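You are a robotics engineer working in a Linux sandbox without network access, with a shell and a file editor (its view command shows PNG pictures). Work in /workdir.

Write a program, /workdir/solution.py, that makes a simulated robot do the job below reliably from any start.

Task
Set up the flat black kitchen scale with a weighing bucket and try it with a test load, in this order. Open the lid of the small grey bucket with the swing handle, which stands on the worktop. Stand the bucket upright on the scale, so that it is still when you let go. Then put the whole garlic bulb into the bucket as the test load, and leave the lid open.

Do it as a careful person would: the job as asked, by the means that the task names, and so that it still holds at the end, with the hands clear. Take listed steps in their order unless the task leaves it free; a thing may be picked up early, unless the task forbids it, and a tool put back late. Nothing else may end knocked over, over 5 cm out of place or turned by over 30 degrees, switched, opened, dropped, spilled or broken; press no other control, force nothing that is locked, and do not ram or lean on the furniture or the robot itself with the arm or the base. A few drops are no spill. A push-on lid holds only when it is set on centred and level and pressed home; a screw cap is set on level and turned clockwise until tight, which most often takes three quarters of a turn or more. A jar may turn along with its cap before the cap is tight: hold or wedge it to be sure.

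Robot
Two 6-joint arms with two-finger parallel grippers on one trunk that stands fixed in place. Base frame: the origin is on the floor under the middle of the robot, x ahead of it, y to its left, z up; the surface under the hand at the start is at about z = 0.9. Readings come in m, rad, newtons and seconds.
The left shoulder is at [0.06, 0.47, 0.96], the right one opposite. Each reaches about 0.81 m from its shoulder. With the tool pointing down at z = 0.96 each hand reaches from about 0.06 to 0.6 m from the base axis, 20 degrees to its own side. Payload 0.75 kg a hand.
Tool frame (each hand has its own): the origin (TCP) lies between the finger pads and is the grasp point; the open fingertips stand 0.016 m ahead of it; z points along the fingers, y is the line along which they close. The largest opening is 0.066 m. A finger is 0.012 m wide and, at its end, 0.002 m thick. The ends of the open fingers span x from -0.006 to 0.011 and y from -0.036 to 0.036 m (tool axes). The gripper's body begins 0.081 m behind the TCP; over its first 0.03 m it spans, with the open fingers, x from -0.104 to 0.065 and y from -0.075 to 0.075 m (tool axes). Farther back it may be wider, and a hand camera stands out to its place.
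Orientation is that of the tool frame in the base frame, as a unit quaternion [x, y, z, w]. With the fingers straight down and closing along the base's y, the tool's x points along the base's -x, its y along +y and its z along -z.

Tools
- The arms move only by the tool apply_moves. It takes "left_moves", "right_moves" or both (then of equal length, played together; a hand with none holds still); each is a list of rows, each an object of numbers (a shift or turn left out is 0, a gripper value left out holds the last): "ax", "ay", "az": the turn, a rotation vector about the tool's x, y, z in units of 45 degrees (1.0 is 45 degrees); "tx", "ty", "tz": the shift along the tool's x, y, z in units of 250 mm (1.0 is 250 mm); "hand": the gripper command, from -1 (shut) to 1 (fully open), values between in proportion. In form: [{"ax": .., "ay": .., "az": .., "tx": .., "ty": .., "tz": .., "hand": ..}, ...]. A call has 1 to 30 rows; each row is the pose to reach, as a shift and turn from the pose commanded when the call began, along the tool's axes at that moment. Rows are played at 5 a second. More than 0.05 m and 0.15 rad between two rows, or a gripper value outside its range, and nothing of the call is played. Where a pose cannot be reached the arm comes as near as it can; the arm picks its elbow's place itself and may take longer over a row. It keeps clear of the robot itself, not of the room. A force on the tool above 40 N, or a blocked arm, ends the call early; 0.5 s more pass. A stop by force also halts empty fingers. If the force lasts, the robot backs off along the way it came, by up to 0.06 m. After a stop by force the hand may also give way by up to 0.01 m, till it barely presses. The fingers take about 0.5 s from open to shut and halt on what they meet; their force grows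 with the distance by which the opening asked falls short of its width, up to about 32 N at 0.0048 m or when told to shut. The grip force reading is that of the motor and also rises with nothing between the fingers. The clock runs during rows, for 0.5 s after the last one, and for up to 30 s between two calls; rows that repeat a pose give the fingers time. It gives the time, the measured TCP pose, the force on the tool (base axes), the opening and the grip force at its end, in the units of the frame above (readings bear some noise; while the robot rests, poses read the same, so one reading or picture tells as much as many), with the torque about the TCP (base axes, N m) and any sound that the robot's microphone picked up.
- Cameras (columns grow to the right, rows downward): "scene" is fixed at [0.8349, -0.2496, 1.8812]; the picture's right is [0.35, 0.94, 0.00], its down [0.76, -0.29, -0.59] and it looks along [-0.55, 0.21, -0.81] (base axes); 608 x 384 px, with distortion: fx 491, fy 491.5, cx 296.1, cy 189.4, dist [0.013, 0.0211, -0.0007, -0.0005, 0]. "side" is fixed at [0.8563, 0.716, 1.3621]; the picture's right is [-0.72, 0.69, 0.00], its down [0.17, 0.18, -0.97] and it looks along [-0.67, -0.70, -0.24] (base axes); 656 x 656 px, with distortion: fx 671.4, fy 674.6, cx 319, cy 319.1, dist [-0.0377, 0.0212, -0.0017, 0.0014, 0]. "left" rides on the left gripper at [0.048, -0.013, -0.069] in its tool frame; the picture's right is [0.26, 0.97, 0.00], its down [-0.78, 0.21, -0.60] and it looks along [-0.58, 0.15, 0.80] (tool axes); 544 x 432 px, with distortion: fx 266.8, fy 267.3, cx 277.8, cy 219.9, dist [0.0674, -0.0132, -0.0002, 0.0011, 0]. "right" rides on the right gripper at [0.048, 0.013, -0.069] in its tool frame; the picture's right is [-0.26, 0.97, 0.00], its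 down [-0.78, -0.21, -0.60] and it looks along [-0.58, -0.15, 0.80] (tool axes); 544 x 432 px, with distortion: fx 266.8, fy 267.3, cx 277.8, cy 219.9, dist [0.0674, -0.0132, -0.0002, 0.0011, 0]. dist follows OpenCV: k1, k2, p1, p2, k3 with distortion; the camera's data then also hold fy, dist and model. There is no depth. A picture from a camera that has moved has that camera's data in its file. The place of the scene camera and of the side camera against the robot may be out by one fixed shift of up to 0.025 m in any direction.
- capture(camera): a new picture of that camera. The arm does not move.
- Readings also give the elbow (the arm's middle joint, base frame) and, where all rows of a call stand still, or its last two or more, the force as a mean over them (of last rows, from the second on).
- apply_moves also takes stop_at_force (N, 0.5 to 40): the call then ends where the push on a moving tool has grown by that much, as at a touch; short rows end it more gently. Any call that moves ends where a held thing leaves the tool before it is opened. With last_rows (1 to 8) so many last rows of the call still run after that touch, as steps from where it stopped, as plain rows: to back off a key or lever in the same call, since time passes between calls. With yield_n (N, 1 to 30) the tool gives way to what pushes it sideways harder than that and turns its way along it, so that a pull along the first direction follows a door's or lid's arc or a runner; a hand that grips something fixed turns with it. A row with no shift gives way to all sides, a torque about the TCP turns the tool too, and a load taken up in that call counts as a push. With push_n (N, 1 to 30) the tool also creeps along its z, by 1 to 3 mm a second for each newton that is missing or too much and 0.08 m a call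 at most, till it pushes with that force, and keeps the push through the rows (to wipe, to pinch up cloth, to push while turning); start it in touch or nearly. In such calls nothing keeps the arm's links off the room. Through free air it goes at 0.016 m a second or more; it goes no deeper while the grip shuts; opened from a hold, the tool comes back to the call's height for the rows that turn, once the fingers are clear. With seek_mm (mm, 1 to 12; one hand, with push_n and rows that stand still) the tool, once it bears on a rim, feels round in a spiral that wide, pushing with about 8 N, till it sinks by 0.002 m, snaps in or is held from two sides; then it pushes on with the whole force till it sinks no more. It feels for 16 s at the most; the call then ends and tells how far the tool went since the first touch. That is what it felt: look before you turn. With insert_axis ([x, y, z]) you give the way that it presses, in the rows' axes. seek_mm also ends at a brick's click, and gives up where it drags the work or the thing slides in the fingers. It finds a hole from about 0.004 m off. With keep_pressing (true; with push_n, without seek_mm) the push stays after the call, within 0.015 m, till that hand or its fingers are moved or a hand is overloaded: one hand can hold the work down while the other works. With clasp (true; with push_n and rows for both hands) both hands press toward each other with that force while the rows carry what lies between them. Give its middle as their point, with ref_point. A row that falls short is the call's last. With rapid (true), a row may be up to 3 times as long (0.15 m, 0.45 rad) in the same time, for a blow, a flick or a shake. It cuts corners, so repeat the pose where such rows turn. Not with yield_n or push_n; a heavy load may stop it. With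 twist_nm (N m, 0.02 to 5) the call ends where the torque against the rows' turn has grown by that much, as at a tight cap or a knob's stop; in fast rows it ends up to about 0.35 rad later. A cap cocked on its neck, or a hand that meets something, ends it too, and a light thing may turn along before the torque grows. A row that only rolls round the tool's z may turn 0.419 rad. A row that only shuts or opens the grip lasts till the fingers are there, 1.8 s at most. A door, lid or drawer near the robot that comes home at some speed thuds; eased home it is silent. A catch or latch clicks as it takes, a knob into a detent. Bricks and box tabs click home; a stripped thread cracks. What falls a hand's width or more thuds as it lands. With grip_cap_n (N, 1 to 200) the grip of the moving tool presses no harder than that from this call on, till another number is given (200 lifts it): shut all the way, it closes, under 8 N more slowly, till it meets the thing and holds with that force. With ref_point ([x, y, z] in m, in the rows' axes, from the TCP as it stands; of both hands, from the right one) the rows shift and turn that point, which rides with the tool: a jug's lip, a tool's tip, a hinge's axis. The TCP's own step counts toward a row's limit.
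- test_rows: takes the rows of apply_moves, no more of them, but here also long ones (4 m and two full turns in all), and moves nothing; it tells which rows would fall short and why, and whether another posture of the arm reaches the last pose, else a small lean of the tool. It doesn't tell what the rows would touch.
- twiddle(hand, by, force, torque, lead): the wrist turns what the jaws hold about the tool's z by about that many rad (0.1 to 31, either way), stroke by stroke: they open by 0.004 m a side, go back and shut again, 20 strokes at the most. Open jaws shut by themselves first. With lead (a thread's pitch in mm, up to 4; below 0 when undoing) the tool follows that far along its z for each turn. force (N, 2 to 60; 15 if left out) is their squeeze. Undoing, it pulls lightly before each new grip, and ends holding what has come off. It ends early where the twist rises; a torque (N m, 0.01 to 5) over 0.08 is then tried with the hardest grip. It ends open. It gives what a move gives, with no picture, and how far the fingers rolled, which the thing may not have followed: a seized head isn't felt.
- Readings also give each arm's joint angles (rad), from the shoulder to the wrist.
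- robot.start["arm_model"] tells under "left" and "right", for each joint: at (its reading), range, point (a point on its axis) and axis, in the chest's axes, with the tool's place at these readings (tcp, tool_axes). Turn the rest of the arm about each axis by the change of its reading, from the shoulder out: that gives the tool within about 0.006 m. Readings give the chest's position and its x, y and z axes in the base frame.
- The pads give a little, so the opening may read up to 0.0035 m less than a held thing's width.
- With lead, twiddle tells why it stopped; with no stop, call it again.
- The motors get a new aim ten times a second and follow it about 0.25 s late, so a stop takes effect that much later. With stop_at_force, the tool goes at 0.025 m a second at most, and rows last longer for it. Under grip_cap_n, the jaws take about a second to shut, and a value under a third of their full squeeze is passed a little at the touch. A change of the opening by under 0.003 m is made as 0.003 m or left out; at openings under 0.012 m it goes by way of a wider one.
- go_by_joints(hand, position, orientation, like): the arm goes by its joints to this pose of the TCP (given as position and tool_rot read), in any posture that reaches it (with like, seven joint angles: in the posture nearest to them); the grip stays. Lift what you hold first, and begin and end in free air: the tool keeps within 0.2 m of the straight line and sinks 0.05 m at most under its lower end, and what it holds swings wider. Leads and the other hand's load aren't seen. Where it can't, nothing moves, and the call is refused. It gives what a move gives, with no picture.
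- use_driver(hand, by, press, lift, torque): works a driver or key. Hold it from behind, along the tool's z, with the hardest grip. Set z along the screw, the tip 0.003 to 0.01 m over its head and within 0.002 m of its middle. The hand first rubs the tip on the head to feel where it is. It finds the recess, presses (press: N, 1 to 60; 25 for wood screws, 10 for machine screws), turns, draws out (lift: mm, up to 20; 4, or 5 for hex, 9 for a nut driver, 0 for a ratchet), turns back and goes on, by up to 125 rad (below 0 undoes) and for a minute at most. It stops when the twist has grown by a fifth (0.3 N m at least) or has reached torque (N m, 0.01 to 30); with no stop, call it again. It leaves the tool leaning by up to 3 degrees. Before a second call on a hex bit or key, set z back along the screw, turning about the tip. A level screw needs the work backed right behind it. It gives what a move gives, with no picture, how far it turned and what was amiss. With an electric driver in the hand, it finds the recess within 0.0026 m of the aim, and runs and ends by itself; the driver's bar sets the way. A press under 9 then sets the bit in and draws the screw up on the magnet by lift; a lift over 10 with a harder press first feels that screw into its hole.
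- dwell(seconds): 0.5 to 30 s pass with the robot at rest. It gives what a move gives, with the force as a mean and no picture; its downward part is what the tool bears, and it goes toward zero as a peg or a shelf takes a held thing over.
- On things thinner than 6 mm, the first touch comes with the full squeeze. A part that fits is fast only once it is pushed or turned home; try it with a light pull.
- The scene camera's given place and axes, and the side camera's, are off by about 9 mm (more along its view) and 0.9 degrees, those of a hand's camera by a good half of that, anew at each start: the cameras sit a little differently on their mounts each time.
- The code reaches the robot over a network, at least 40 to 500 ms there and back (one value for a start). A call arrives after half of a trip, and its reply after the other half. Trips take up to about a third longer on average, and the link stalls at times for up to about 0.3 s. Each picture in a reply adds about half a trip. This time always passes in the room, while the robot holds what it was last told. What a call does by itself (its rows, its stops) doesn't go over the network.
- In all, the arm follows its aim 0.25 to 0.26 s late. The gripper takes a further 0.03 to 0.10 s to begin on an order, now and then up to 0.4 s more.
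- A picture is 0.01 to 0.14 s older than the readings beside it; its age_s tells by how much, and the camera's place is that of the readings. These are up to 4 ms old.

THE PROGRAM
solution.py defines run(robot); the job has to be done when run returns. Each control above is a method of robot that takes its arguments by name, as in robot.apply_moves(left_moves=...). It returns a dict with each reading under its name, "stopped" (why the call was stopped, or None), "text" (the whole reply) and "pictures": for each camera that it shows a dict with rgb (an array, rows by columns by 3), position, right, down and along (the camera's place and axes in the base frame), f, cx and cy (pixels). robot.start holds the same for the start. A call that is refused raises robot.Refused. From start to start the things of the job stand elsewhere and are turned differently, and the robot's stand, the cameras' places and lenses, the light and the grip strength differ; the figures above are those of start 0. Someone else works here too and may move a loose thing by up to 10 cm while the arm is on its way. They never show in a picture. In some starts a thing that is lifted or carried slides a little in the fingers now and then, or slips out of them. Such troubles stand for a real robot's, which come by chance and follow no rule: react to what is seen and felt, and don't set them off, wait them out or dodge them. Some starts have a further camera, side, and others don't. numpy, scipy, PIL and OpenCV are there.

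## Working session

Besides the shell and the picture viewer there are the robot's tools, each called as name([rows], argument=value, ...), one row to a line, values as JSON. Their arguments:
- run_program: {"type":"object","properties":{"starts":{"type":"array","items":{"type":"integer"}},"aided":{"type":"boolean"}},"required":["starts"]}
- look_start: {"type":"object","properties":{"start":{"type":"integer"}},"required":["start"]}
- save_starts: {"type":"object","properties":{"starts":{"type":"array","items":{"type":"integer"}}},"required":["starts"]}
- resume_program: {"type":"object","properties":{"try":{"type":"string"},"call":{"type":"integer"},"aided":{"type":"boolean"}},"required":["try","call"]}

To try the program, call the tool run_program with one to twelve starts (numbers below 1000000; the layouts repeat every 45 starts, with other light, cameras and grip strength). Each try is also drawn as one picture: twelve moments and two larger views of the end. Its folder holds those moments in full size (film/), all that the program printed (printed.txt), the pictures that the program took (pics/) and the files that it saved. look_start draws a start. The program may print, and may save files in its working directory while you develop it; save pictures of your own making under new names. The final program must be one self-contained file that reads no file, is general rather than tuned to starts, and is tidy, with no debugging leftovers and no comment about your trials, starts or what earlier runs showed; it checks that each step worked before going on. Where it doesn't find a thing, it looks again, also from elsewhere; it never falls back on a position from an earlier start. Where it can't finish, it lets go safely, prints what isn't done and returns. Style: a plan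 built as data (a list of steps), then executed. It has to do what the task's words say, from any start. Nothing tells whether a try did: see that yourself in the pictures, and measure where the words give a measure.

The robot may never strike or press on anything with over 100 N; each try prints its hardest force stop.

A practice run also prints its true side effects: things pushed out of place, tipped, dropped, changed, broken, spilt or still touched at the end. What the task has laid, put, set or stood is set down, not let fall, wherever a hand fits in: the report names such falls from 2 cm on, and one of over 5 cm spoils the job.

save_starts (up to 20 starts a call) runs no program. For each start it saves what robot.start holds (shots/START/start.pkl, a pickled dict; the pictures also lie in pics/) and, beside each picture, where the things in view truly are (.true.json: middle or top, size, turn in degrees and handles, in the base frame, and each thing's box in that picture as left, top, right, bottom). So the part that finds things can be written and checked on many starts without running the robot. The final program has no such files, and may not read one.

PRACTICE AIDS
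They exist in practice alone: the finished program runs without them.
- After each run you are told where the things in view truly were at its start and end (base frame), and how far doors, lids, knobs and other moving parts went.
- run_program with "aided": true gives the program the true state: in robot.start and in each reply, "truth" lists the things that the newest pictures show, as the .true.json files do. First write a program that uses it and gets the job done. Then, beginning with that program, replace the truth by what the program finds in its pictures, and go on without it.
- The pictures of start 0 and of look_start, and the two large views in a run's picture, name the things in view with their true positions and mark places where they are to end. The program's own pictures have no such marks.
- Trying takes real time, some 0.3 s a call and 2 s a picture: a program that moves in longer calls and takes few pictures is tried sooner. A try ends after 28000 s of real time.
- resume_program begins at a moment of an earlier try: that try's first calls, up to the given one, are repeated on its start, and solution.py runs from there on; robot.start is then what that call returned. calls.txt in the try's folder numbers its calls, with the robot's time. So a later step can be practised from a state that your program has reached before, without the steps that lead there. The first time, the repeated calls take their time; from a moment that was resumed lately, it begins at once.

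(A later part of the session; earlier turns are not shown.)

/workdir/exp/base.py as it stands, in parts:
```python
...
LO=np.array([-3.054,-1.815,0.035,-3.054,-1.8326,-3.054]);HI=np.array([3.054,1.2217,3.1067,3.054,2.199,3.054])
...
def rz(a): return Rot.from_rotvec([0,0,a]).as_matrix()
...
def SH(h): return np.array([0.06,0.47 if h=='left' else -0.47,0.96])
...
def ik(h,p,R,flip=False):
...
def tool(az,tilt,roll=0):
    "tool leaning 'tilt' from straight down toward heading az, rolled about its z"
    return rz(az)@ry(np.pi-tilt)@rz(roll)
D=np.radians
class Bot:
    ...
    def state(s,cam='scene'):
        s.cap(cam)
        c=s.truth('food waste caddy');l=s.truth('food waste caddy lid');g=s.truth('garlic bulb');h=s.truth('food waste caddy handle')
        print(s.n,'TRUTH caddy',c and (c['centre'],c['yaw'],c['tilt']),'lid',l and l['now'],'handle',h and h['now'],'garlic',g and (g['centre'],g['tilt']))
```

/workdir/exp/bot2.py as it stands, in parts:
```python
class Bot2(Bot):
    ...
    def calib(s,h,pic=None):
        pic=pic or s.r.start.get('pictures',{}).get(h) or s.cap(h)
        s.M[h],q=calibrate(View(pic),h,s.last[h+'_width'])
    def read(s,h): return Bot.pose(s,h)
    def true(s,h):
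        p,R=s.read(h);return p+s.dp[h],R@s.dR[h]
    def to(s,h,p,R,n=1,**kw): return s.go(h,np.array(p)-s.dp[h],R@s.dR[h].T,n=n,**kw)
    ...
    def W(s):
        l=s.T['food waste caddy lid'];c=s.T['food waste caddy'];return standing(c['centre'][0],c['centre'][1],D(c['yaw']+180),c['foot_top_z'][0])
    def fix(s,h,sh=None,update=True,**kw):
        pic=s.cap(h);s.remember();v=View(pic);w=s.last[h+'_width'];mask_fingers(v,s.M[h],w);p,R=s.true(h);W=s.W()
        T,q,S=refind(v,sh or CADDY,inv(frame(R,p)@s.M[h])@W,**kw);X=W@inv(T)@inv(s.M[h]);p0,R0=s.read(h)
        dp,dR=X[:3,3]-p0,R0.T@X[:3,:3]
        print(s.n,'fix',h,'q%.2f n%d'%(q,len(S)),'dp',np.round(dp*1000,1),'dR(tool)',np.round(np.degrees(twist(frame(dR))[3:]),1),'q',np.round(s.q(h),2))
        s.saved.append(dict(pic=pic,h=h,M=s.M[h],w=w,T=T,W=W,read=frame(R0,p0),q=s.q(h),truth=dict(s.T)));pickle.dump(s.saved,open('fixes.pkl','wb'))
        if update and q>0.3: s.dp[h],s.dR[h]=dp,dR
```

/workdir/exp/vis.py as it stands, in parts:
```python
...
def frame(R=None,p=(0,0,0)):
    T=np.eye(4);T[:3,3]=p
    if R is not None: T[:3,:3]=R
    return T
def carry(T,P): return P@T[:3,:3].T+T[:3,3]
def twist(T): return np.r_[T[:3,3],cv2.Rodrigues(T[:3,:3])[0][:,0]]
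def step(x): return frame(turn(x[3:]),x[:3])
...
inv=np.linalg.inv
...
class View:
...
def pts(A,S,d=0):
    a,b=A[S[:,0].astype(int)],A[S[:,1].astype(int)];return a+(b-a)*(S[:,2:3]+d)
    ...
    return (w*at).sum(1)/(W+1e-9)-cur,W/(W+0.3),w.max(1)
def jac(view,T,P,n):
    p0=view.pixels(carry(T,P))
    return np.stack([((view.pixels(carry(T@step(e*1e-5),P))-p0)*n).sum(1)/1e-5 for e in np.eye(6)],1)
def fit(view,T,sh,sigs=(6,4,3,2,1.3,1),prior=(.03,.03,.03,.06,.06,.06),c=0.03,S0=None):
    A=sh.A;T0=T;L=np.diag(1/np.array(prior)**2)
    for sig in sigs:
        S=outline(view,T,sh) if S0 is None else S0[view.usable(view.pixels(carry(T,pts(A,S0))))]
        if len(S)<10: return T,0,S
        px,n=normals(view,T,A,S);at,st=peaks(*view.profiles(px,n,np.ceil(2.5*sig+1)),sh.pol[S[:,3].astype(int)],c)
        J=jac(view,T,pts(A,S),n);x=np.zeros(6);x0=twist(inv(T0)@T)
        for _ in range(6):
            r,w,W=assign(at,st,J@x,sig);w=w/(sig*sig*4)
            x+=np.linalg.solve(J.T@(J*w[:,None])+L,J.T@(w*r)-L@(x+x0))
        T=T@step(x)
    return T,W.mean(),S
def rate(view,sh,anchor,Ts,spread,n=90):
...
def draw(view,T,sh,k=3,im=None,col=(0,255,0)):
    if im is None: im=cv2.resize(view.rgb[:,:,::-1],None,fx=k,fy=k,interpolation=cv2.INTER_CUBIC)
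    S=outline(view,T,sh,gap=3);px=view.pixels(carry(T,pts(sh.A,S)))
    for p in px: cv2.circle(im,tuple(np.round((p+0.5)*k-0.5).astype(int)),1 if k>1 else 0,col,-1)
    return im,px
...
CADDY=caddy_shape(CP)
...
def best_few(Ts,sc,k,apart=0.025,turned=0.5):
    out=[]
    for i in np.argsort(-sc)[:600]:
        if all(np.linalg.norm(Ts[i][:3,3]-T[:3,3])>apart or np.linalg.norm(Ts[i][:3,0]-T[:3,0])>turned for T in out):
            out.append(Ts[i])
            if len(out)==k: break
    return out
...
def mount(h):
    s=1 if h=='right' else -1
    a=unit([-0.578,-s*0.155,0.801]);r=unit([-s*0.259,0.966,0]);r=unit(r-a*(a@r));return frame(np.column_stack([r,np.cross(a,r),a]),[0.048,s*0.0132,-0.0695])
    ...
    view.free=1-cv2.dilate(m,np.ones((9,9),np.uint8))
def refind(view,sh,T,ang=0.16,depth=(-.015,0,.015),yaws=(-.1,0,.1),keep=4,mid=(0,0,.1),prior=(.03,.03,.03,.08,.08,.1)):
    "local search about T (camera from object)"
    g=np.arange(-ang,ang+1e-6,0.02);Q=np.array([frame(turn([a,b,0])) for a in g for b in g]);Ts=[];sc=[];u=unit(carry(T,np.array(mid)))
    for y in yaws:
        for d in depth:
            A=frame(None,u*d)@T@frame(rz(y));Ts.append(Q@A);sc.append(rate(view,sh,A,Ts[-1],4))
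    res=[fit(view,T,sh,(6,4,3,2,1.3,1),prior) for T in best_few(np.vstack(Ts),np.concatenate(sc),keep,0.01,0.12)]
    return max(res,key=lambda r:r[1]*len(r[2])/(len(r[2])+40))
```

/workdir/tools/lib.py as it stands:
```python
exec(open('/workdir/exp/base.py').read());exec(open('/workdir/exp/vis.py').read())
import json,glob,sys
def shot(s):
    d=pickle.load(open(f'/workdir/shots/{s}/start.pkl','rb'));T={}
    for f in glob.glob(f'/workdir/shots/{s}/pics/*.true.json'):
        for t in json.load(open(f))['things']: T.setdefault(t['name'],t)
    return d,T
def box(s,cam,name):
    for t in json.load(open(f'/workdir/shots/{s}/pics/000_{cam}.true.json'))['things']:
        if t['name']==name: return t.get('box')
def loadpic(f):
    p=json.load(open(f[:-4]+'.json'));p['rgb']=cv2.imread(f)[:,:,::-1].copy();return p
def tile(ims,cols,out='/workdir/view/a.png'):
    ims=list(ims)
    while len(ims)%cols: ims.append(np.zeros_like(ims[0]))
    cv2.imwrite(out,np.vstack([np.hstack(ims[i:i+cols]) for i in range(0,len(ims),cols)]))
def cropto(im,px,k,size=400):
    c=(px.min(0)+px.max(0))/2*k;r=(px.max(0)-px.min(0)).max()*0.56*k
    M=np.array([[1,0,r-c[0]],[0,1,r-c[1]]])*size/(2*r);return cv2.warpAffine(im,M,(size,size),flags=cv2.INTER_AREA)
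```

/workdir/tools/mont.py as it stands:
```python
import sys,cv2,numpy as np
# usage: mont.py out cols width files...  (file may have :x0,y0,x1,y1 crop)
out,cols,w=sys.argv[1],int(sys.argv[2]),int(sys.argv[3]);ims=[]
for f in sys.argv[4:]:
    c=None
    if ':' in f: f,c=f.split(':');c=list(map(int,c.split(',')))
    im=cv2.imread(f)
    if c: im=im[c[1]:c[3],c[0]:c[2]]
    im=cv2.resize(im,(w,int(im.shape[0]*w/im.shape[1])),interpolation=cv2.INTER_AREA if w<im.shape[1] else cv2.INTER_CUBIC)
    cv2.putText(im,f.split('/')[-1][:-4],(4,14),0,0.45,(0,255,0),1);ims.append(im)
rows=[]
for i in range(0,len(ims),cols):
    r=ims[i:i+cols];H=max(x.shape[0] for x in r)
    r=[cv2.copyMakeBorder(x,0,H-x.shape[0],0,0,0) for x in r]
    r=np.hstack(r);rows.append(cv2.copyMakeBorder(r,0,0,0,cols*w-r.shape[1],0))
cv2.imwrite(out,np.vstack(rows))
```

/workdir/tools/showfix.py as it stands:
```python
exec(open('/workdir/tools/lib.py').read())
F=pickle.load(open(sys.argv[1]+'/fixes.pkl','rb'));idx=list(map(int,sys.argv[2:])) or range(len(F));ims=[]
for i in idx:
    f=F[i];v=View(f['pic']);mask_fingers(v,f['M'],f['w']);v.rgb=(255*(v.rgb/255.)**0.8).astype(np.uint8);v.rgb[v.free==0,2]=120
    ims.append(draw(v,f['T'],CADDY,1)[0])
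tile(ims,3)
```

run_program(starts=[20], aided=true)

```text
start 20: the program ran to its end; ended at 27 s after 29 calls; force stops 0; side effects: none; picture: runs/006_start20/film.png
truly, at the start (base frame, m): food waste caddy lid middle [0.417, -0.207, 1.065], turned to -0.0 degrees (shut 0.0, open 108.0); food waste caddy middle [0.418, -0.207, 0.979], turned -84.0 degrees; kitchen scale pan top [0.512, 0.105, 0.918], turned -90.0 degrees; garlic bulb middle [0.311, 0.217, 0.926], turned -138.0 degrees; dish brush middle [0.378, -0.55, 0.92], turned -90.0 degrees; green bean middle [0.536, -0.457, 0.908], turned 88.0 degrees; green bean middle [0.556, -0.432, 0.929], turned 22.0 degrees; green bean middle [0.561, -0.473, 0.924], turned -152.0 degrees; green bean middle [0.547, -0.463, 0.908], turned -92.0 degrees; green bean middle [0.579, -0.449, 0.933], turned 24.0 degrees; food waste caddy handle middle [0.492, -0.2, 1.025], turned to -94.0 degrees (shut -94.0, open 94.0); green bean middle [0.573, -0.493, 0.921], turned 16.0 degrees; green bean middle [0.573, -0.501, 0.92], turned 18.0 degrees; green bean middle [0.565, -0.457, 0.915], turned 126.0 degrees; green bean middle [0.56, -0.454, 0.908], turned 97.0 degrees; green bean middle [0.58, -0.482, 0.93], turned -139.0 degrees
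truly, at the end (base frame, m): food waste caddy lid middle [0.399, -0.213, 1.065], turned to -0.0 degrees (shut 0.0, open 108.0); food waste caddy middle [0.4, -0.213, 0.979], turned -84.0 degrees; kitchen scale pan top [0.512, 0.105, 0.918], turned -90.0 degrees; garlic bulb middle [0.311, 0.217, 0.926], turned -138.0 degrees; food waste caddy handle middle [0.475, -0.205, 1.025], turned to -94.0 degrees (shut -94.0, open 94.0); baby corn middle [0.541, -0.311, 0.911], turned -85.0 degrees; baby corn middle [0.554, -0.308, 0.917], turned -84.0 degrees; baby corn middle [0.567, -0.294, 0.91], turned -62.0 degrees; baby corn middle [0.57, -0.328, 0.925], turned 19.0 degrees; baby corn middle [0.578, -0.344, 0.922], turned 12.0 degrees; baby corn middle [0.594, -0.297, 0.911], turned -64.0 degrees; baby corn middle [0.587, -0.31, 0.915], turned 115.0 degrees; short steel tray middle [0.595, -0.305, 0.91], turned -90.0 degrees; kitchen scale tare button middle [0.408, 0.05, 0.919], slid to -0.0 (shut 0.0, open 0.002); green bean middle [0.556, -0.432, 0.929], turned 22.0 degrees; baby corn middle [0.619, -0.308, 0.912], turned -88.0 degrees
truly, parts that move: food waste caddy lid turns from 0 (shut) to 108 (open) degrees: -0 at the start, -0 to -0 on the way, -0 at the end; food waste caddy handle turns from -94 (shut) to 94 (open) degrees: -94 at the start, -94 to -94 on the way, -94 at the end; kitchen scale tare button slides from 0 (shut) to 2 (open) mm: -0 at the start, -0 to -0 on the way, -0 at the end
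2 fix right q0.56 n143 dp [-6.7  3.5  1.8] dR(tool) [ 2.5 -0.3 -1.2] q [ 1.27 -0.53  2.14 -0.87  1.03 -0.38]
5 fix right q0.81 n169 dp [-3.6  9.1  6.5] dR(tool) [ 1.3 -3.4  0.9] q [ 1.43 -0.36  2.56 -1.77  1.2   0.67]
8 fix right q0.61 n278 dp [0.  9.4 8.7] dR(tool) [-3.5 -4.8  1.6] q [ 1.29 -0.26  2.55 -1.87  1.16  0.74]
11 fix right q0.77 n194 dp [-9.7 18.2 13.7] dR(tool) [-11.3  -4.2   2.3] q [ 1.28 -0.17  2.55 -1.96  1.26  0.86]
[ 0.3306 -0.2167  1.0615] [ 0.342 -0.215  1.063]
15 fix right q0.53 n253 dp [-3.6 11.1  8.4] dR(tool) [-11.6  -8.7   2. ] q [ 1.15 -0.05  2.6  -2.2   1.37  1.04]
16 TRUTH caddy ([0.427, -0.207, 0.979], -82.0, 0) lid -0.0 handle -94.0 garlic ([0.311, 0.217, 0.926], 0)
17 grip t=19.9 right [ 0.3402 -0.2354  1.0469] F [1.2, 4.3, 4.6] T [-0.09, 0.32, 0.09] w 0.0 g 23.7  [] 
18 TRUTH caddy ([0.427, -0.207, 0.979], -82.0, 0) lid -0.0 handle -94.0 garlic ([0.311, 0.217, 0.926], 0)
[ 0.3308 -0.2196  1.0589] 0.0 [0.8, -1.5, -10.8]
21 TRUTH caddy ([0.427, -0.207, 0.979], -82.0, 0) lid -0.0 handle -94.0 garlic ([0.311, 0.217, 0.926], 0)
[ 0.3319 -0.217   1.074 ] 0.0 [1.0, -0.4, -13.3]
23 TRUTH caddy ([0.424, -0.208, 0.982], -83.0, 3) lid 0.0 handle -94.0 garlic ([0.311, 0.217, 0.926], 0)
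[ 0.3325 -0.2167  1.0864] 0.0 [-0.8, 0.3, -11.7]
25 TRUTH caddy ([0.419, -0.21, 0.986], -84.0, 9) lid -0.0 handle -94.0 garlic ([0.311, 0.217, 0.926], 0)
[ 0.3331 -0.2152  1.094 ] 0.0 [-2.9, 1.1, -10.5]
27 TRUTH caddy ([0.419, -0.21, 0.986], -84.0, 9) lid -0.0 handle -94.0 garlic ([0.311, 0.217, 0.926], 0)
[ 0.3363 -0.2175  1.1016] 0.0 [-2.2, 2.2, -10.9]
29 TRUTH caddy ([0.4, -0.213, 0.979], -84.0, 0) lid -0.0 handle -94.0 garlic ([0.311, 0.217, 0.926], 0)
```

```bash
cd /workdir; python tools/showfix.py runs/006_start20; P=runs/006_start20/pics; python tools/mont.py view/b.png 5 326 $(ls $P/*side.png | sed -n 2,6p | sed 's/$/:170,300,330,420/'); python -c "
import cv2,numpy as np
a=cv2.imread('view/a.png');b=cv2.imread('view/b.png');cv2.imwrite('view/a.png',np.vstack([a[:,:1630],b]))"
```

```text
(no output)
```

View /workdir/view/a.png

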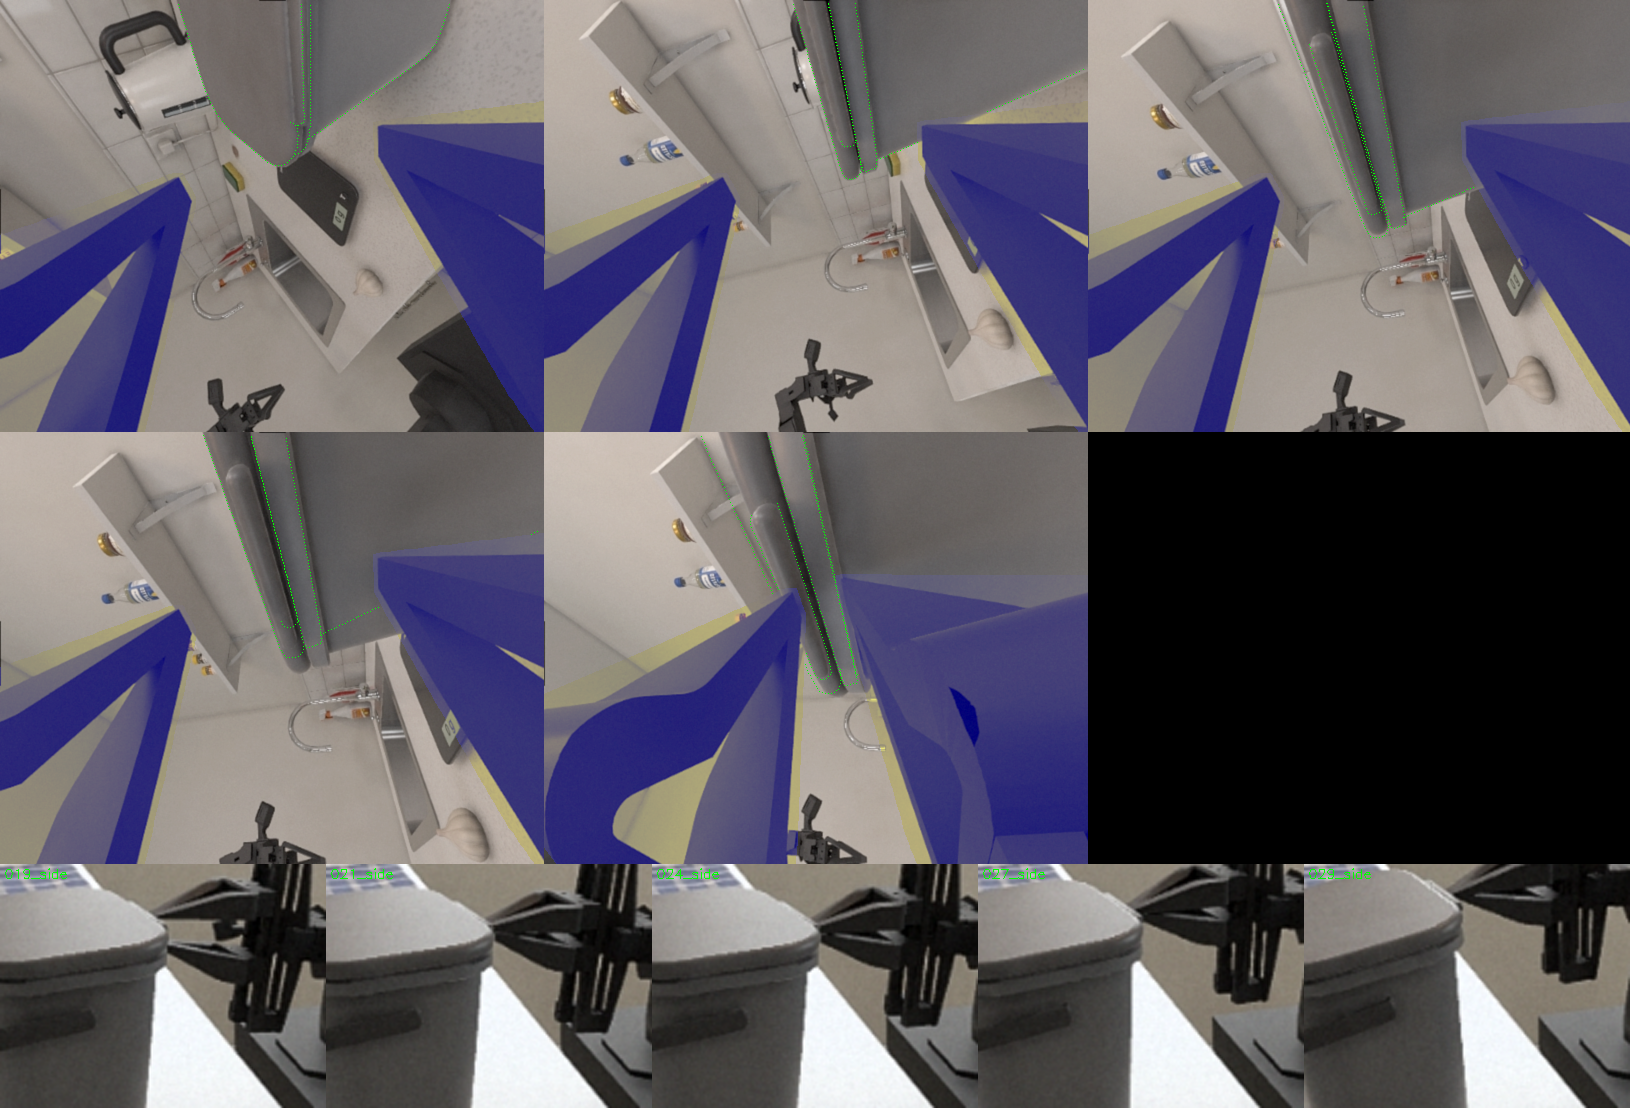

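```bash
cd /workdir; python - <<'E'
s=open('exp/vis.py').read()
s=s.replace("def jac(view,T,P,n):","def jac(view,T,P,n,B=np.eye(4)):")
s=s.replace("carry(T@step(e*1e-5),P))-p0)","carry(T@B@step(e*1e-5)@inv(B),P))-p0)")
s=s.replace("c=0.03,S0=None):\n    A=sh.A;T0=T;","c=0.03,S0=None,B=np.eye(4),T0=None):\n    A=sh.A;T0=T if T0 is None else T0;")
s=s.replace("J=jac(view,T,pts(A,S),n);x=np.zeros(6);x0=twist(inv(T0)@T)","J=jac(view,T,pts(A,S),n,B);x=np.zeros(6);x0=twist(inv(B)@inv(T0)@T@B)")
s=s.replace("        T=T@step(x)\n","        T=T@B@step(x)@inv(B)\n")
s=s.replace("prior=(.03,.03,.03,.08,.08,.1)):","prior=(.01,.01,.01,.04,.04,.04),B=np.eye(4)):")
s=s.replace("res=[fit(view,T,sh,(6,4,3,2,1.3,1),prior) for T in best_few(np.vstack(Ts),np.concatenate(sc),keep,0.01,0.12)]","res=[fit(view,X,sh,(6,4,3,2,1.3,1),prior,B=B,T0=T) for X in [T]+best_few(np.vstack(Ts),np.concatenate(sc),keep,0.01,0.12)]")
open('exp/vis.py','w').write(s)
s=open('exp/bot2.py').read()
s=s.replace("inv(frame(R,p)@s.M[h])@W,**kw)","inv(frame(R,p)@s.M[h])@W,B=inv(W)@frame(R,p),**kw)")
s+='''    def near(s,h,**kw): s.fix(h,ang=0.04,depth=(0,),yaws=(0,),prior=(.003,.003,.003,.004,.004,.004),**kw)
    def show(s,*hs):
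        for h in hs: print('   ',h,'true',s.true(h)[0],'F',s.last[h+'_wrist_force'],'w',s.last[h+'_width'],[l for l in s.last['text'].split('\\n') if 'sound' in l or 'hear' in l])
'''
open('exp/bot2.py','w').write(s)
E
cat > exp/e4.py <<'E'
def run(robot):
    b=Bot2(robot);h='right';g='left';b.calib(h);b.calib(g);W=b.W()
    f=W[:3,1];az=np.arctan2(-f[1],-f[0]);P=lambda *v:carry(W,np.array(v,float))
    tip=lambda p,R,y=0:p-R@[0.0045,y,0.0155]
    # holder
    a0=np.arctan2(*(P(0,0,0)-SH(g))[1::-1]);u=rz(a0)[:,0];Rg=tool(a0,D(35));hold=P(0,-0.042,0.172)
    b.to(g,hold-u*0.06+[0,0,.08],Rg);b.fix(g)
    b.to(g,tip(hold,Rg)+[0,0,.02],Rg,hand=-1,n=2)
    # hook
    R=tool(az-D(25),D(78),D(-90));side=1 if R[2,1]<0 else -1
    b.to(h,P(0,.17,.22),tool(az-D(25),D(60),D(-90)));b.fix(h)
    b.to(h,tip(P(0,.12,.17),R,side*0.033),R,n=2);b.fix(h)
    b.to(h,tip(P(0,.09,.153),R,side*0.033),R,n=2);b.near(h)
    b.to(h,tip(P(0,.072,.153),R,side*0.033),R,n=2);b.near(h,update=False);b.state('side');b.show(h,g)
    b.to(g,tip(hold,Rg)+[0,0,-.0],Rg);b.show(g)
    b.to(g,tip(hold,Rg)+[0,0,-.012],Rg);b.show(g);b.state('side')
    for k in range(1,7):
        th=D(3*k-2);b.to(h,tip(P(0,-.07+.142*np.cos(th),.159+.142*np.sin(th)),R,side*0.033),R);b.show(h,g);b.state('side')
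E
cat exp/base.py exp/vis.py exp/bot2.py exp/e4.py > solution.py
```

```text
(no output)
```

run_program(starts=[6], aided=true)

```text
start 6: the program ran to its end; ended at 24 s after 31 calls; force stops 0; side effects: caddy lid is still touched; picture: runs/007_start6/film.png
truly, at the start (base frame, m): food waste caddy lid middle [0.385, -0.059, 1.065], turned to -0.0 degrees (shut 0.0, open 108.0); food waste caddy middle [0.385, -0.058, 0.979], turned 1.0 degrees; kitchen scale pan top [0.512, 0.155, 0.918], turned -90.0 degrees; garlic bulb middle [0.525, 0.395, 0.926], turned 40.0 degrees; dish brush middle [0.378, -0.5, 0.92], turned -90.0 degrees; green bean middle [0.536, -0.407, 0.908], turned 88.0 degrees; green bean middle [0.561, -0.423, 0.924], turned -152.0 degrees; green bean middle [0.556, -0.382, 0.929], turned 22.0 degrees; green bean middle [0.547, -0.413, 0.908], turned -92.0 degrees; green bean middle [0.573, -0.451, 0.92], turned 18.0 degrees; green bean middle [0.573, -0.443, 0.921], turned 16.0 degrees; green bean middle [0.579, -0.399, 0.933], turned 24.0 degrees; green bean middle [0.58, -0.432, 0.93], turned -139.0 degrees; green bean middle [0.565, -0.407, 0.915], turned 126.0 degrees; green bean middle [0.581, -0.433, 0.922], turned 12.0 degrees; green bean middle [0.56, -0.404, 0.908], turned 97.0 degrees
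truly, at the end (base frame, m): food waste caddy lid middle [0.385, -0.055, 1.066], turned to -0.0 degrees (shut 0.0, open 108.0); food waste caddy middle [0.385, -0.056, 0.98], turned 1.0 degrees; kitchen scale pan top [0.512, 0.155, 0.918], turned -90.0 degrees; garlic bulb middle [0.525, 0.395, 0.926], turned 40.0 degrees; food waste caddy handle middle [0.384, 0.02, 1.024], turned to -94.0 degrees (shut -94.0, open 94.0); kitchen scale tare button middle [0.408, 0.1, 0.919], slid to -0.0 (shut 0.0, open 0.002); kitchen scale middle [0.494, 0.155, 0.909], turned -90.0 degrees; baby corn middle [0.541, -0.261, 0.911], turned -85.0 degrees; baby corn middle [0.554, -0.258, 0.917], turned -84.0 degrees; baby corn middle [0.567, -0.244, 0.91], turned -62.0 degrees; baby corn middle [0.57, -0.278, 0.925], turned 19.0 degrees; baby corn middle [0.578, -0.294, 0.922], turned 12.0 degrees; baby corn middle [0.594, -0.247, 0.911], turned -64.0 degrees; baby corn middle [0.587, -0.26, 0.915], turned 115.0 degrees; short steel tray middle [0.595, -0.255, 0.91], turned -90.0 degrees; baby corn middle [0.619, -0.258, 0.912], turned -88.0 degrees
truly, parts that move: food waste caddy lid turns from 0 (shut) to 108 (open) degrees: -0 at the start, -0 to -0 on the way, -0 at the end; food waste caddy handle turns from -94 (shut) to 94 (open) degrees: -94 at the start, -94 to -94 on the way, -94 at the end; kitchen scale tare button slides from 0 (shut) to 2 (open) mm: -0 at the start, -0 to -0 on the way, -0 at the end
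 n300 dp [ 3.6 -1.8 -6. ] dR(tool) [-1.5  0.9 -1.9] q [ 0.97  0.2   1.14  0.02  1.22 -0.05]
6 fix right q0.56 n208 dp [-3.6  2.5 -4. ] dR(tool) [-3.   0.1 -0.8] q [ 0.32 -0.29  2.01  1.    0.85 -2.87]
9 fix right q0.54 n226 dp [-6.6  4.6 -4.9] dR(tool) [-2.8  0.1 -0.7] q [ 0.35 -0.28  2.07  1.22  0.78 -3.06]
12 fix right q0.56 n220 dp [-6.2  5.1 -4.7] dR(tool) [-2.7  0.  -0.6] q [ 0.36 -0.28  2.07  1.24  0.76 -3.06]
15 fix right q0.56 n219 dp [-6.5  5.3 -4.8] dR(tool) [-2.7  0.  -0.6] q [ 0.39 -0.27  2.07  1.25  0.74 -3.05]
16 TRUTH caddy ([0.385, -0.058, 0.979], 1.0, 0) lid -0.0 handle -94.0 garlic ([0.525, 0.395, 0.926], 0)
    right true [ 0.3787 -0.1953  1.1171] F [-3.9, -1.9, 2.6] w 0.0661 []
    left true [ 0.3821 -0.0157  1.109 ] F [-7.0, 7.6, -3.7] w 0.0 []
    left true [ 0.3825 -0.0144  1.0882] F [11.2, -17.3, 14.6] w 0.0 []
    left true [ 0.3823 -0.0116  1.0881] F [11.4, -16.0, 19.0] w 0.0 []
19 TRUTH caddy ([0.385, -0.056, 0.98], 1.0, 1) lid -0.0 handle -94.0 garlic ([0.525, 0.395, 0.926], 0)
    right true [ 0.3794 -0.1925  1.1184] F [2.4, -1.2, 6.9] w 0.0661 []
    left true [ 0.3823 -0.0114  1.0881] F [10.2, -13.7, 18.5] w 0.0 []
21 TRUTH caddy ([0.385, -0.056, 0.98], 1.0, 1) lid -0.0 handle -94.0 garlic ([0.525, 0.395, 0.926], 0)
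    right true [ 0.3786 -0.1904  1.1177] F [0.3, -2.5, 4.3] w 0.0661 []
    left true [ 0.3822 -0.0113  1.0881] F [9.8, -13.4, 19.0] w 0.0 []
23 TRUTH caddy ([0.385, -0.056, 0.98], 1.0, 1) lid -0.0 handle -94.0 garlic ([0.525, 0.395, 0.926], 0)
    right true [ 0.3787 -0.1867  1.1165] F [-5.8, -3.4, 0.1] w 0.0661 []
    left true [ 0.3822 -0.0112  1.0881] F [9.1, -12.3, 17.8] w 0.0 []
25 TRUTH caddy ([0.385, -0.056, 0.98], 1.0, 1) lid -0.0 handle -94.0 garlic ([0.525, 0.395, 0.926], 0)
    right true [ 0.3771 -0.1829  1.1162] F [-6.7, -5.8, -1.1] w 0.0661 []
    left true [ 0.3822 -0.0112  1.0881] F [8.0, -11.4, 17.3] w 0.0 []
27 TRUTH caddy ([0.385, -0.056, 0.98], 1.0, 1) lid -0.0 handle -94.0 garlic ([0.525, 0.395, 0.926], 0)
    right true [ 0.3766 -0.1799  1.1171] F [-10.6, -8.2, -5.4] w 0.0661 []
    left true [ 0.3822 -0.0111  1.0881] F [7.9, -11.5, 17.0] w 0.0 []
29 TRUTH caddy ([0.385, -0.056, 0.98], 1.0, 1) lid -0.0 handle -94.0 garlic ([0.525, 0.395, 0.926], 0)
    right true [ 0.3762 -0.1767  1.1178] F [-9.7, -7.0, -4.4] w 0.0661 []
    left true [ 0.3824 -0.011   1.0881] F [8.4, -10.6, 16.8] w 0.0 []
31 TRUTH caddy ([0.385, -0.056, 0.98], 1.0, 1) lid -0.0 handle -94.0 garlic ([0.525, 0.395, 0.926], 0)
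```

```bash
cd /workdir; cat >> exp/bot2.py <<'E'
def margin(h,p,R,flip=False):
    q=ik(h,p,R,flip)
    return -1 if q is None else min((q-LO).min(),(HI-q).min(),abs(q[4]))
def best_roll(h,p,az,tilt,rolls):
    r=max(rolls,key=lambda r:margin(h,p,tool(az,tilt,r)));print('roll',np.degrees(r),ik(h,p,tool(az,tilt,r)));return r
E
sed -i 's/    R=tool(az-D(25),D(78),D(-90));/    ro=best_roll(h,P(0,.09,.19),az-D(25),D(78),[D(90),D(-90)]);R=tool(az-D(25),D(78),ro);/; s/tool(az-D(25),D(60),D(-90))/tool(az-D(25),D(60),ro)/' exp/e4.py
cat exp/base.py exp/vis.py exp/bot2.py exp/e4.py > solution.py
```

```text
(no output)
```

run_program(starts=[6], aided=true)

```text
start 6: the program ran to its end; ended at 21 s after 31 calls; force stops 0; side effects: caddy lid is still touched; picture: runs/008_start6/film.png
truly, at the start (base frame, m): food waste caddy lid middle [0.385, -0.059, 1.065], turned to -0.0 degrees (shut 0.0, open 108.0); food waste caddy middle [0.385, -0.058, 0.979], turned 1.0 degrees; kitchen scale pan top [0.512, 0.155, 0.918], turned -90.0 degrees; garlic bulb middle [0.525, 0.395, 0.926], turned 40.0 degrees; dish brush middle [0.378, -0.5, 0.92], turned -90.0 degrees; green bean middle [0.536, -0.407, 0.908], turned 88.0 degrees; green bean middle [0.561, -0.423, 0.924], turned -152.0 degrees; green bean middle [0.556, -0.382, 0.929], turned 22.0 degrees; green bean middle [0.547, -0.413, 0.908], turned -92.0 degrees; green bean middle [0.573, -0.451, 0.92], turned 18.0 degrees; green bean middle [0.573, -0.443, 0.921], turned 16.0 degrees; green bean middle [0.579, -0.399, 0.933], turned 24.0 degrees; green bean middle [0.58, -0.432, 0.93], turned -139.0 degrees; green bean middle [0.565, -0.407, 0.915], turned 126.0 degrees; green bean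 middle [0.581, -0.433, 0.922], turned 12.0 degrees; green bean middle [0.56, -0.404, 0.908], turned 97.0 degrees
truly, at the end (base frame, m): food waste caddy lid middle [0.386, -0.041, 1.066], turned to -0.0 degrees (shut 0.0, open 108.0); food waste caddy middle [0.386, -0.041, 0.98], turned 1.0 degrees; kitchen scale pan top [0.512, 0.155, 0.918], turned -90.0 degrees; garlic bulb middle [0.525, 0.395, 0.926], turned 40.0 degrees; food waste caddy handle middle [0.385, 0.035, 1.024], turned to -94.0 degrees (shut -94.0, open 94.0); kitchen scale middle [0.494, 0.155, 0.909], turned -90.0 degrees; baby corn middle [0.541, -0.261, 0.911], turned -85.0 degrees; baby corn middle [0.554, -0.258, 0.917], turned -84.0 degrees; baby corn middle [0.567, -0.244, 0.91], turned -62.0 degrees; baby corn middle [0.57, -0.278, 0.925], turned 19.0 degrees; baby corn middle [0.594, -0.247, 0.911], turned -64.0 degrees; baby corn middle [0.578, -0.294, 0.922], turned 12.0 degrees; baby corn middle [0.587, -0.26, 0.915], turned 115.0 degrees; short steel tray middle [0.595, -0.255, 0.91], turned -90.0 degrees; baby corn middle [0.619, -0.258, 0.912], turned -88.0 degrees; baby corn middle [0.654, -0.231, 0.917], turned 102.0 degrees
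truly, parts that move: food waste caddy lid turns from 0 (shut) to 108 (open) degrees: -0 at the start, -0 to -0 on the way, -0 at the end; food waste caddy handle turns from -94 (shut) to 94 (open) degrees: -94 at the start, -94 to -94 on the way, -94 at the end; kitchen scale tare button slides from 0 (shut) to 2 (open) mm: -0 at the start, -0 to -0 on the way, -0 at the end
.14  0.02  1.22 -0.05]
roll 90.0 [ 0.5263 -0.1394  2.1726  1.8555  0.6396 -0.4989]
6 fix right q0.54 n124 dp [  2.1   4.  -16.6] dR(tool) [ 0.2 -0.1 -1.7] q [ 0.3  -0.29  1.99  0.98  0.88  0.27]
9 fix right q0.44 n169 dp [ -6.4   1.7 -18.4] dR(tool) [-1.4  1.5 -0.7] q [ 0.39 -0.24  2.17  1.65  0.74 -0.26]
12 fix right q0.37 n187 dp [ -7.1   1.8 -14.1] dR(tool) [-1.5  1.5 -0.7] q [ 0.5  -0.17  2.13  1.71  0.61 -0.33]
15 fix right q0.37 n190 dp [ -7.    1.9 -13.4] dR(tool) [-1.6  1.5 -0.7] q [ 0.56 -0.14  2.11  1.77  0.56 -0.38]
16 TRUTH caddy ([0.386, -0.043, 0.979], 1.0, 0) lid -0.0 handle -94.0 garlic ([0.525, 0.395, 0.926], 0)
    right true [ 0.3875 -0.1379  1.0895] F [-8.4, -9.6, 0.0] w 0.0661 []
    left true [ 0.3818 -0.0154  1.1081] F [-4.3, 5.1, -1.8] w 0.0 []
    left true [ 0.3825 -0.0151  1.0884] F [11.0, -17.1, 14.8] w 0.0 []
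    left true [ 0.3819 -0.0124  1.0885] F [11.7, -16.3, 19.3] w 0.0 []
19 TRUTH caddy ([0.386, -0.041, 0.98], 1.0, 1) lid -0.0 handle -94.0 garlic ([0.525, 0.395, 0.926], 0)
    right true [ 0.3878 -0.1375  1.0908] F [-8.0, -1.8, -5.3] w 0.0661 []
    left true [ 0.3819 -0.0123  1.0885] F [10.7, -15.8, 19.4] w 0.0 []
21 TRUTH caddy ([0.386, -0.041, 0.98], 1.0, 1) lid -0.0 handle -94.0 garlic ([0.525, 0.395, 0.926], 0)
    right true [ 0.3891 -0.1369  1.0947] F [2.5, 0.3, -7.1] w 0.0661 []
    left true [ 0.3819 -0.0122  1.0885] F [9.5, -14.0, 18.6] w 0.0 []
23 TRUTH caddy ([0.386, -0.041, 0.98], 1.0, 1) lid -0.0 handle -94.0 garlic ([0.525, 0.395, 0.926], 0)
    right true [ 0.3882 -0.139   1.112 ] F [2.1, -0.9, -8.2] w 0.0661 []
    left true [ 0.3819 -0.0121  1.0885] F [9.2, -14.2, 17.8] w 0.0 []
25 TRUTH caddy ([0.386, -0.041, 0.98], 1.0, 1) lid -0.0 handle -94.0 garlic ([0.525, 0.395, 0.926], 0)
    right true [ 0.3882 -0.1381  1.1184] F [1.0, 1.7, -9.8] w 0.0661 []
    left true [ 0.3819 -0.012   1.0885] F [8.7, -13.1, 16.9] w 0.0 []
27 TRUTH caddy ([0.386, -0.041, 0.98], 1.0, 1) lid -0.0 handle -94.0 garlic ([0.525, 0.395, 0.926], 0)
    right true [ 0.3855 -0.1355  1.1265] F [2.2, -0.1, -9.3] w 0.0661 []
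    left true [ 0.3818 -0.0119  1.0885] F [8.6, -12.6, 15.9] w 0.0 []
29 TRUTH caddy ([0.386, -0.041, 0.98], 1.0, 1) lid -0.0 handle -94.0 garlic ([0.525, 0.395, 0.926], 0)
    right true [ 0.3864 -0.1341  1.1343] F [1.7, -0.5, -8.1] w 0.0661 []
    left true [ 0.3818 -0.0119  1.0885] F [7.7, -11.5, 16.6] w 0.0 []
31 TRUTH caddy ([0.386, -0.041, 0.98], 1.0, 1) lid -0.0 handle -94.0 garlic ([0.525, 0.395, 0.926], 0)
```

```bash
cd /workdir; python tools/showfix.py runs/008_start6; P=runs/008_start6/pics; python tools/mont.py view/b.png 4 407 $(ls $P/*side.png | sed -n '2p;4p;6p;9p' | sed 's/$/:180,240,480,560/'); python -c "
import cv2,numpy as np
a=cv2.imread('view/a.png');b=cv2.imread('view/b.png');cv2.imwrite('view/a.png',np.vstack([a[:,:1628],b]))"
```

```text
(no output)
```

View /workdir/view/a.png

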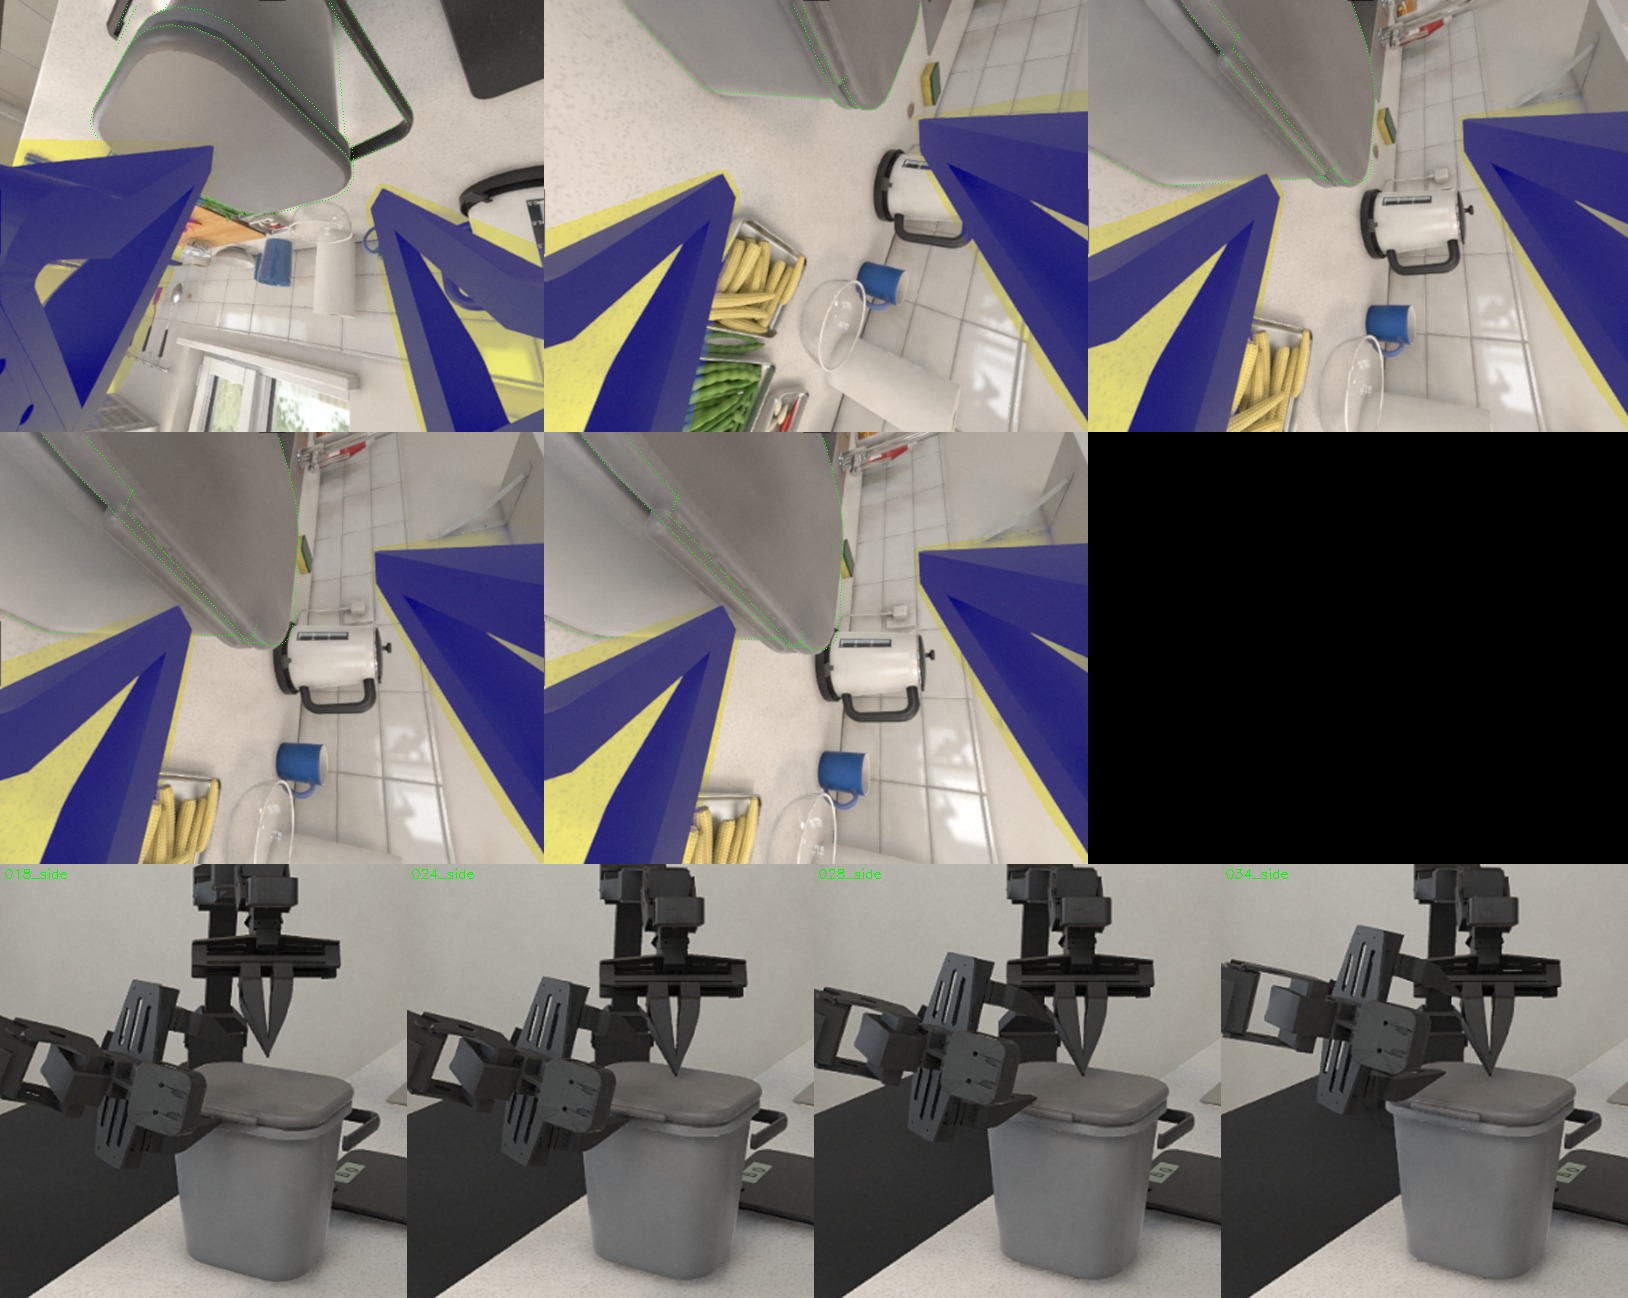

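```bash
cd /workdir; python - <<'E'
exec(open('/workdir/tools/lib.py').read())
F=pickle.load(open('runs/008_start6/fixes.pkl','rb'))
for f in F:
    X=inv(f['T'])@inv(f['M']);print(f['W'][:3,3],f['truth']['food waste caddy']['tilt'],'tip in caddy frame (vision)',carry(X,np.array([.0045,-.033,.0155])),'read',carry(inv(f['W'])@f['read'],np.array([.0045,-.033,.0155])),twist(inv(mount(f['h']))@f['M'])*1000)
v=View(F[3]['pic']);v.rgb=np.clip((v.rgb-90.)*2.5,0,255).astype(np.uint8);a=draw(v,F[3]['T'],CADDY,3)[0][:750,:1000]
s=cv2.imread('runs/008_start6/pics/018_side.png')[340:465,250:400];s=cv2.resize(s,None,fx=6,fy=6,interpolation=cv2.INTER_CUBIC)
cv2.imwrite('view/a.png',np.hstack([a,s]))
E
cat runs/008_start6/calls.txt | head -18 | tr '\n' ';'
```

```text
[ 0.385 -0.058  0.9  ] 0 tip in caddy frame (vision) [ 0.0521 -0.0751  0.2238] read [ 0.0565 -0.0778  0.23  ] [-5.9625  1.1711 -8.5593  2.0896 -1.5195  1.6016]
[ 0.385 -0.058  0.9  ] 0 tip in caddy frame (vision) [0.0019 0.1728 0.1698] read [0.0048 0.1762 0.1865] [-0.2226  4.5022  4.5176 -2.6514 -2.4153  8.2549]
[ 0.385 -0.058  0.9  ] 0 tip in caddy frame (vision) [0.0086 0.1191 0.1669] read [0.0026 0.1215 0.1851] [-0.2226  4.5022  4.5176 -2.6514 -2.4153  8.2549]
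[ 0.385 -0.058  0.9  ] 0 tip in caddy frame (vision) [0.0007 0.0885 0.1565] read [-0.006   0.0912  0.1704] [-0.2226  4.5022  4.5176 -2.6514 -2.4153  8.2549]
[ 0.386 -0.043  0.9  ] 0 tip in caddy frame (vision) [0.0005 0.0852 0.1547] read [-0.0062  0.0879  0.168 ] [-0.2226  4.5022  4.5176 -2.6514 -2.4153  8.2549]
1 2.9 s apply_moves;2 2.9 s capture;3 4.3 s apply_moves;4 5.0 s apply_moves;5 7.6 s apply_moves;6 7.6 s capture;7 9.1 s apply_moves;8 9.9 s apply_moves;9 9.9 s capture;10 11.0 s apply_moves;11 11.8 s apply_moves;12 11.8 s capture;13 12.9 s apply_moves;14 13.6 s apply_moves;15 13.7 s capture;16 14.0 s capture;17 14.8 s apply_moves;18 15.6 s apply_moves;
```

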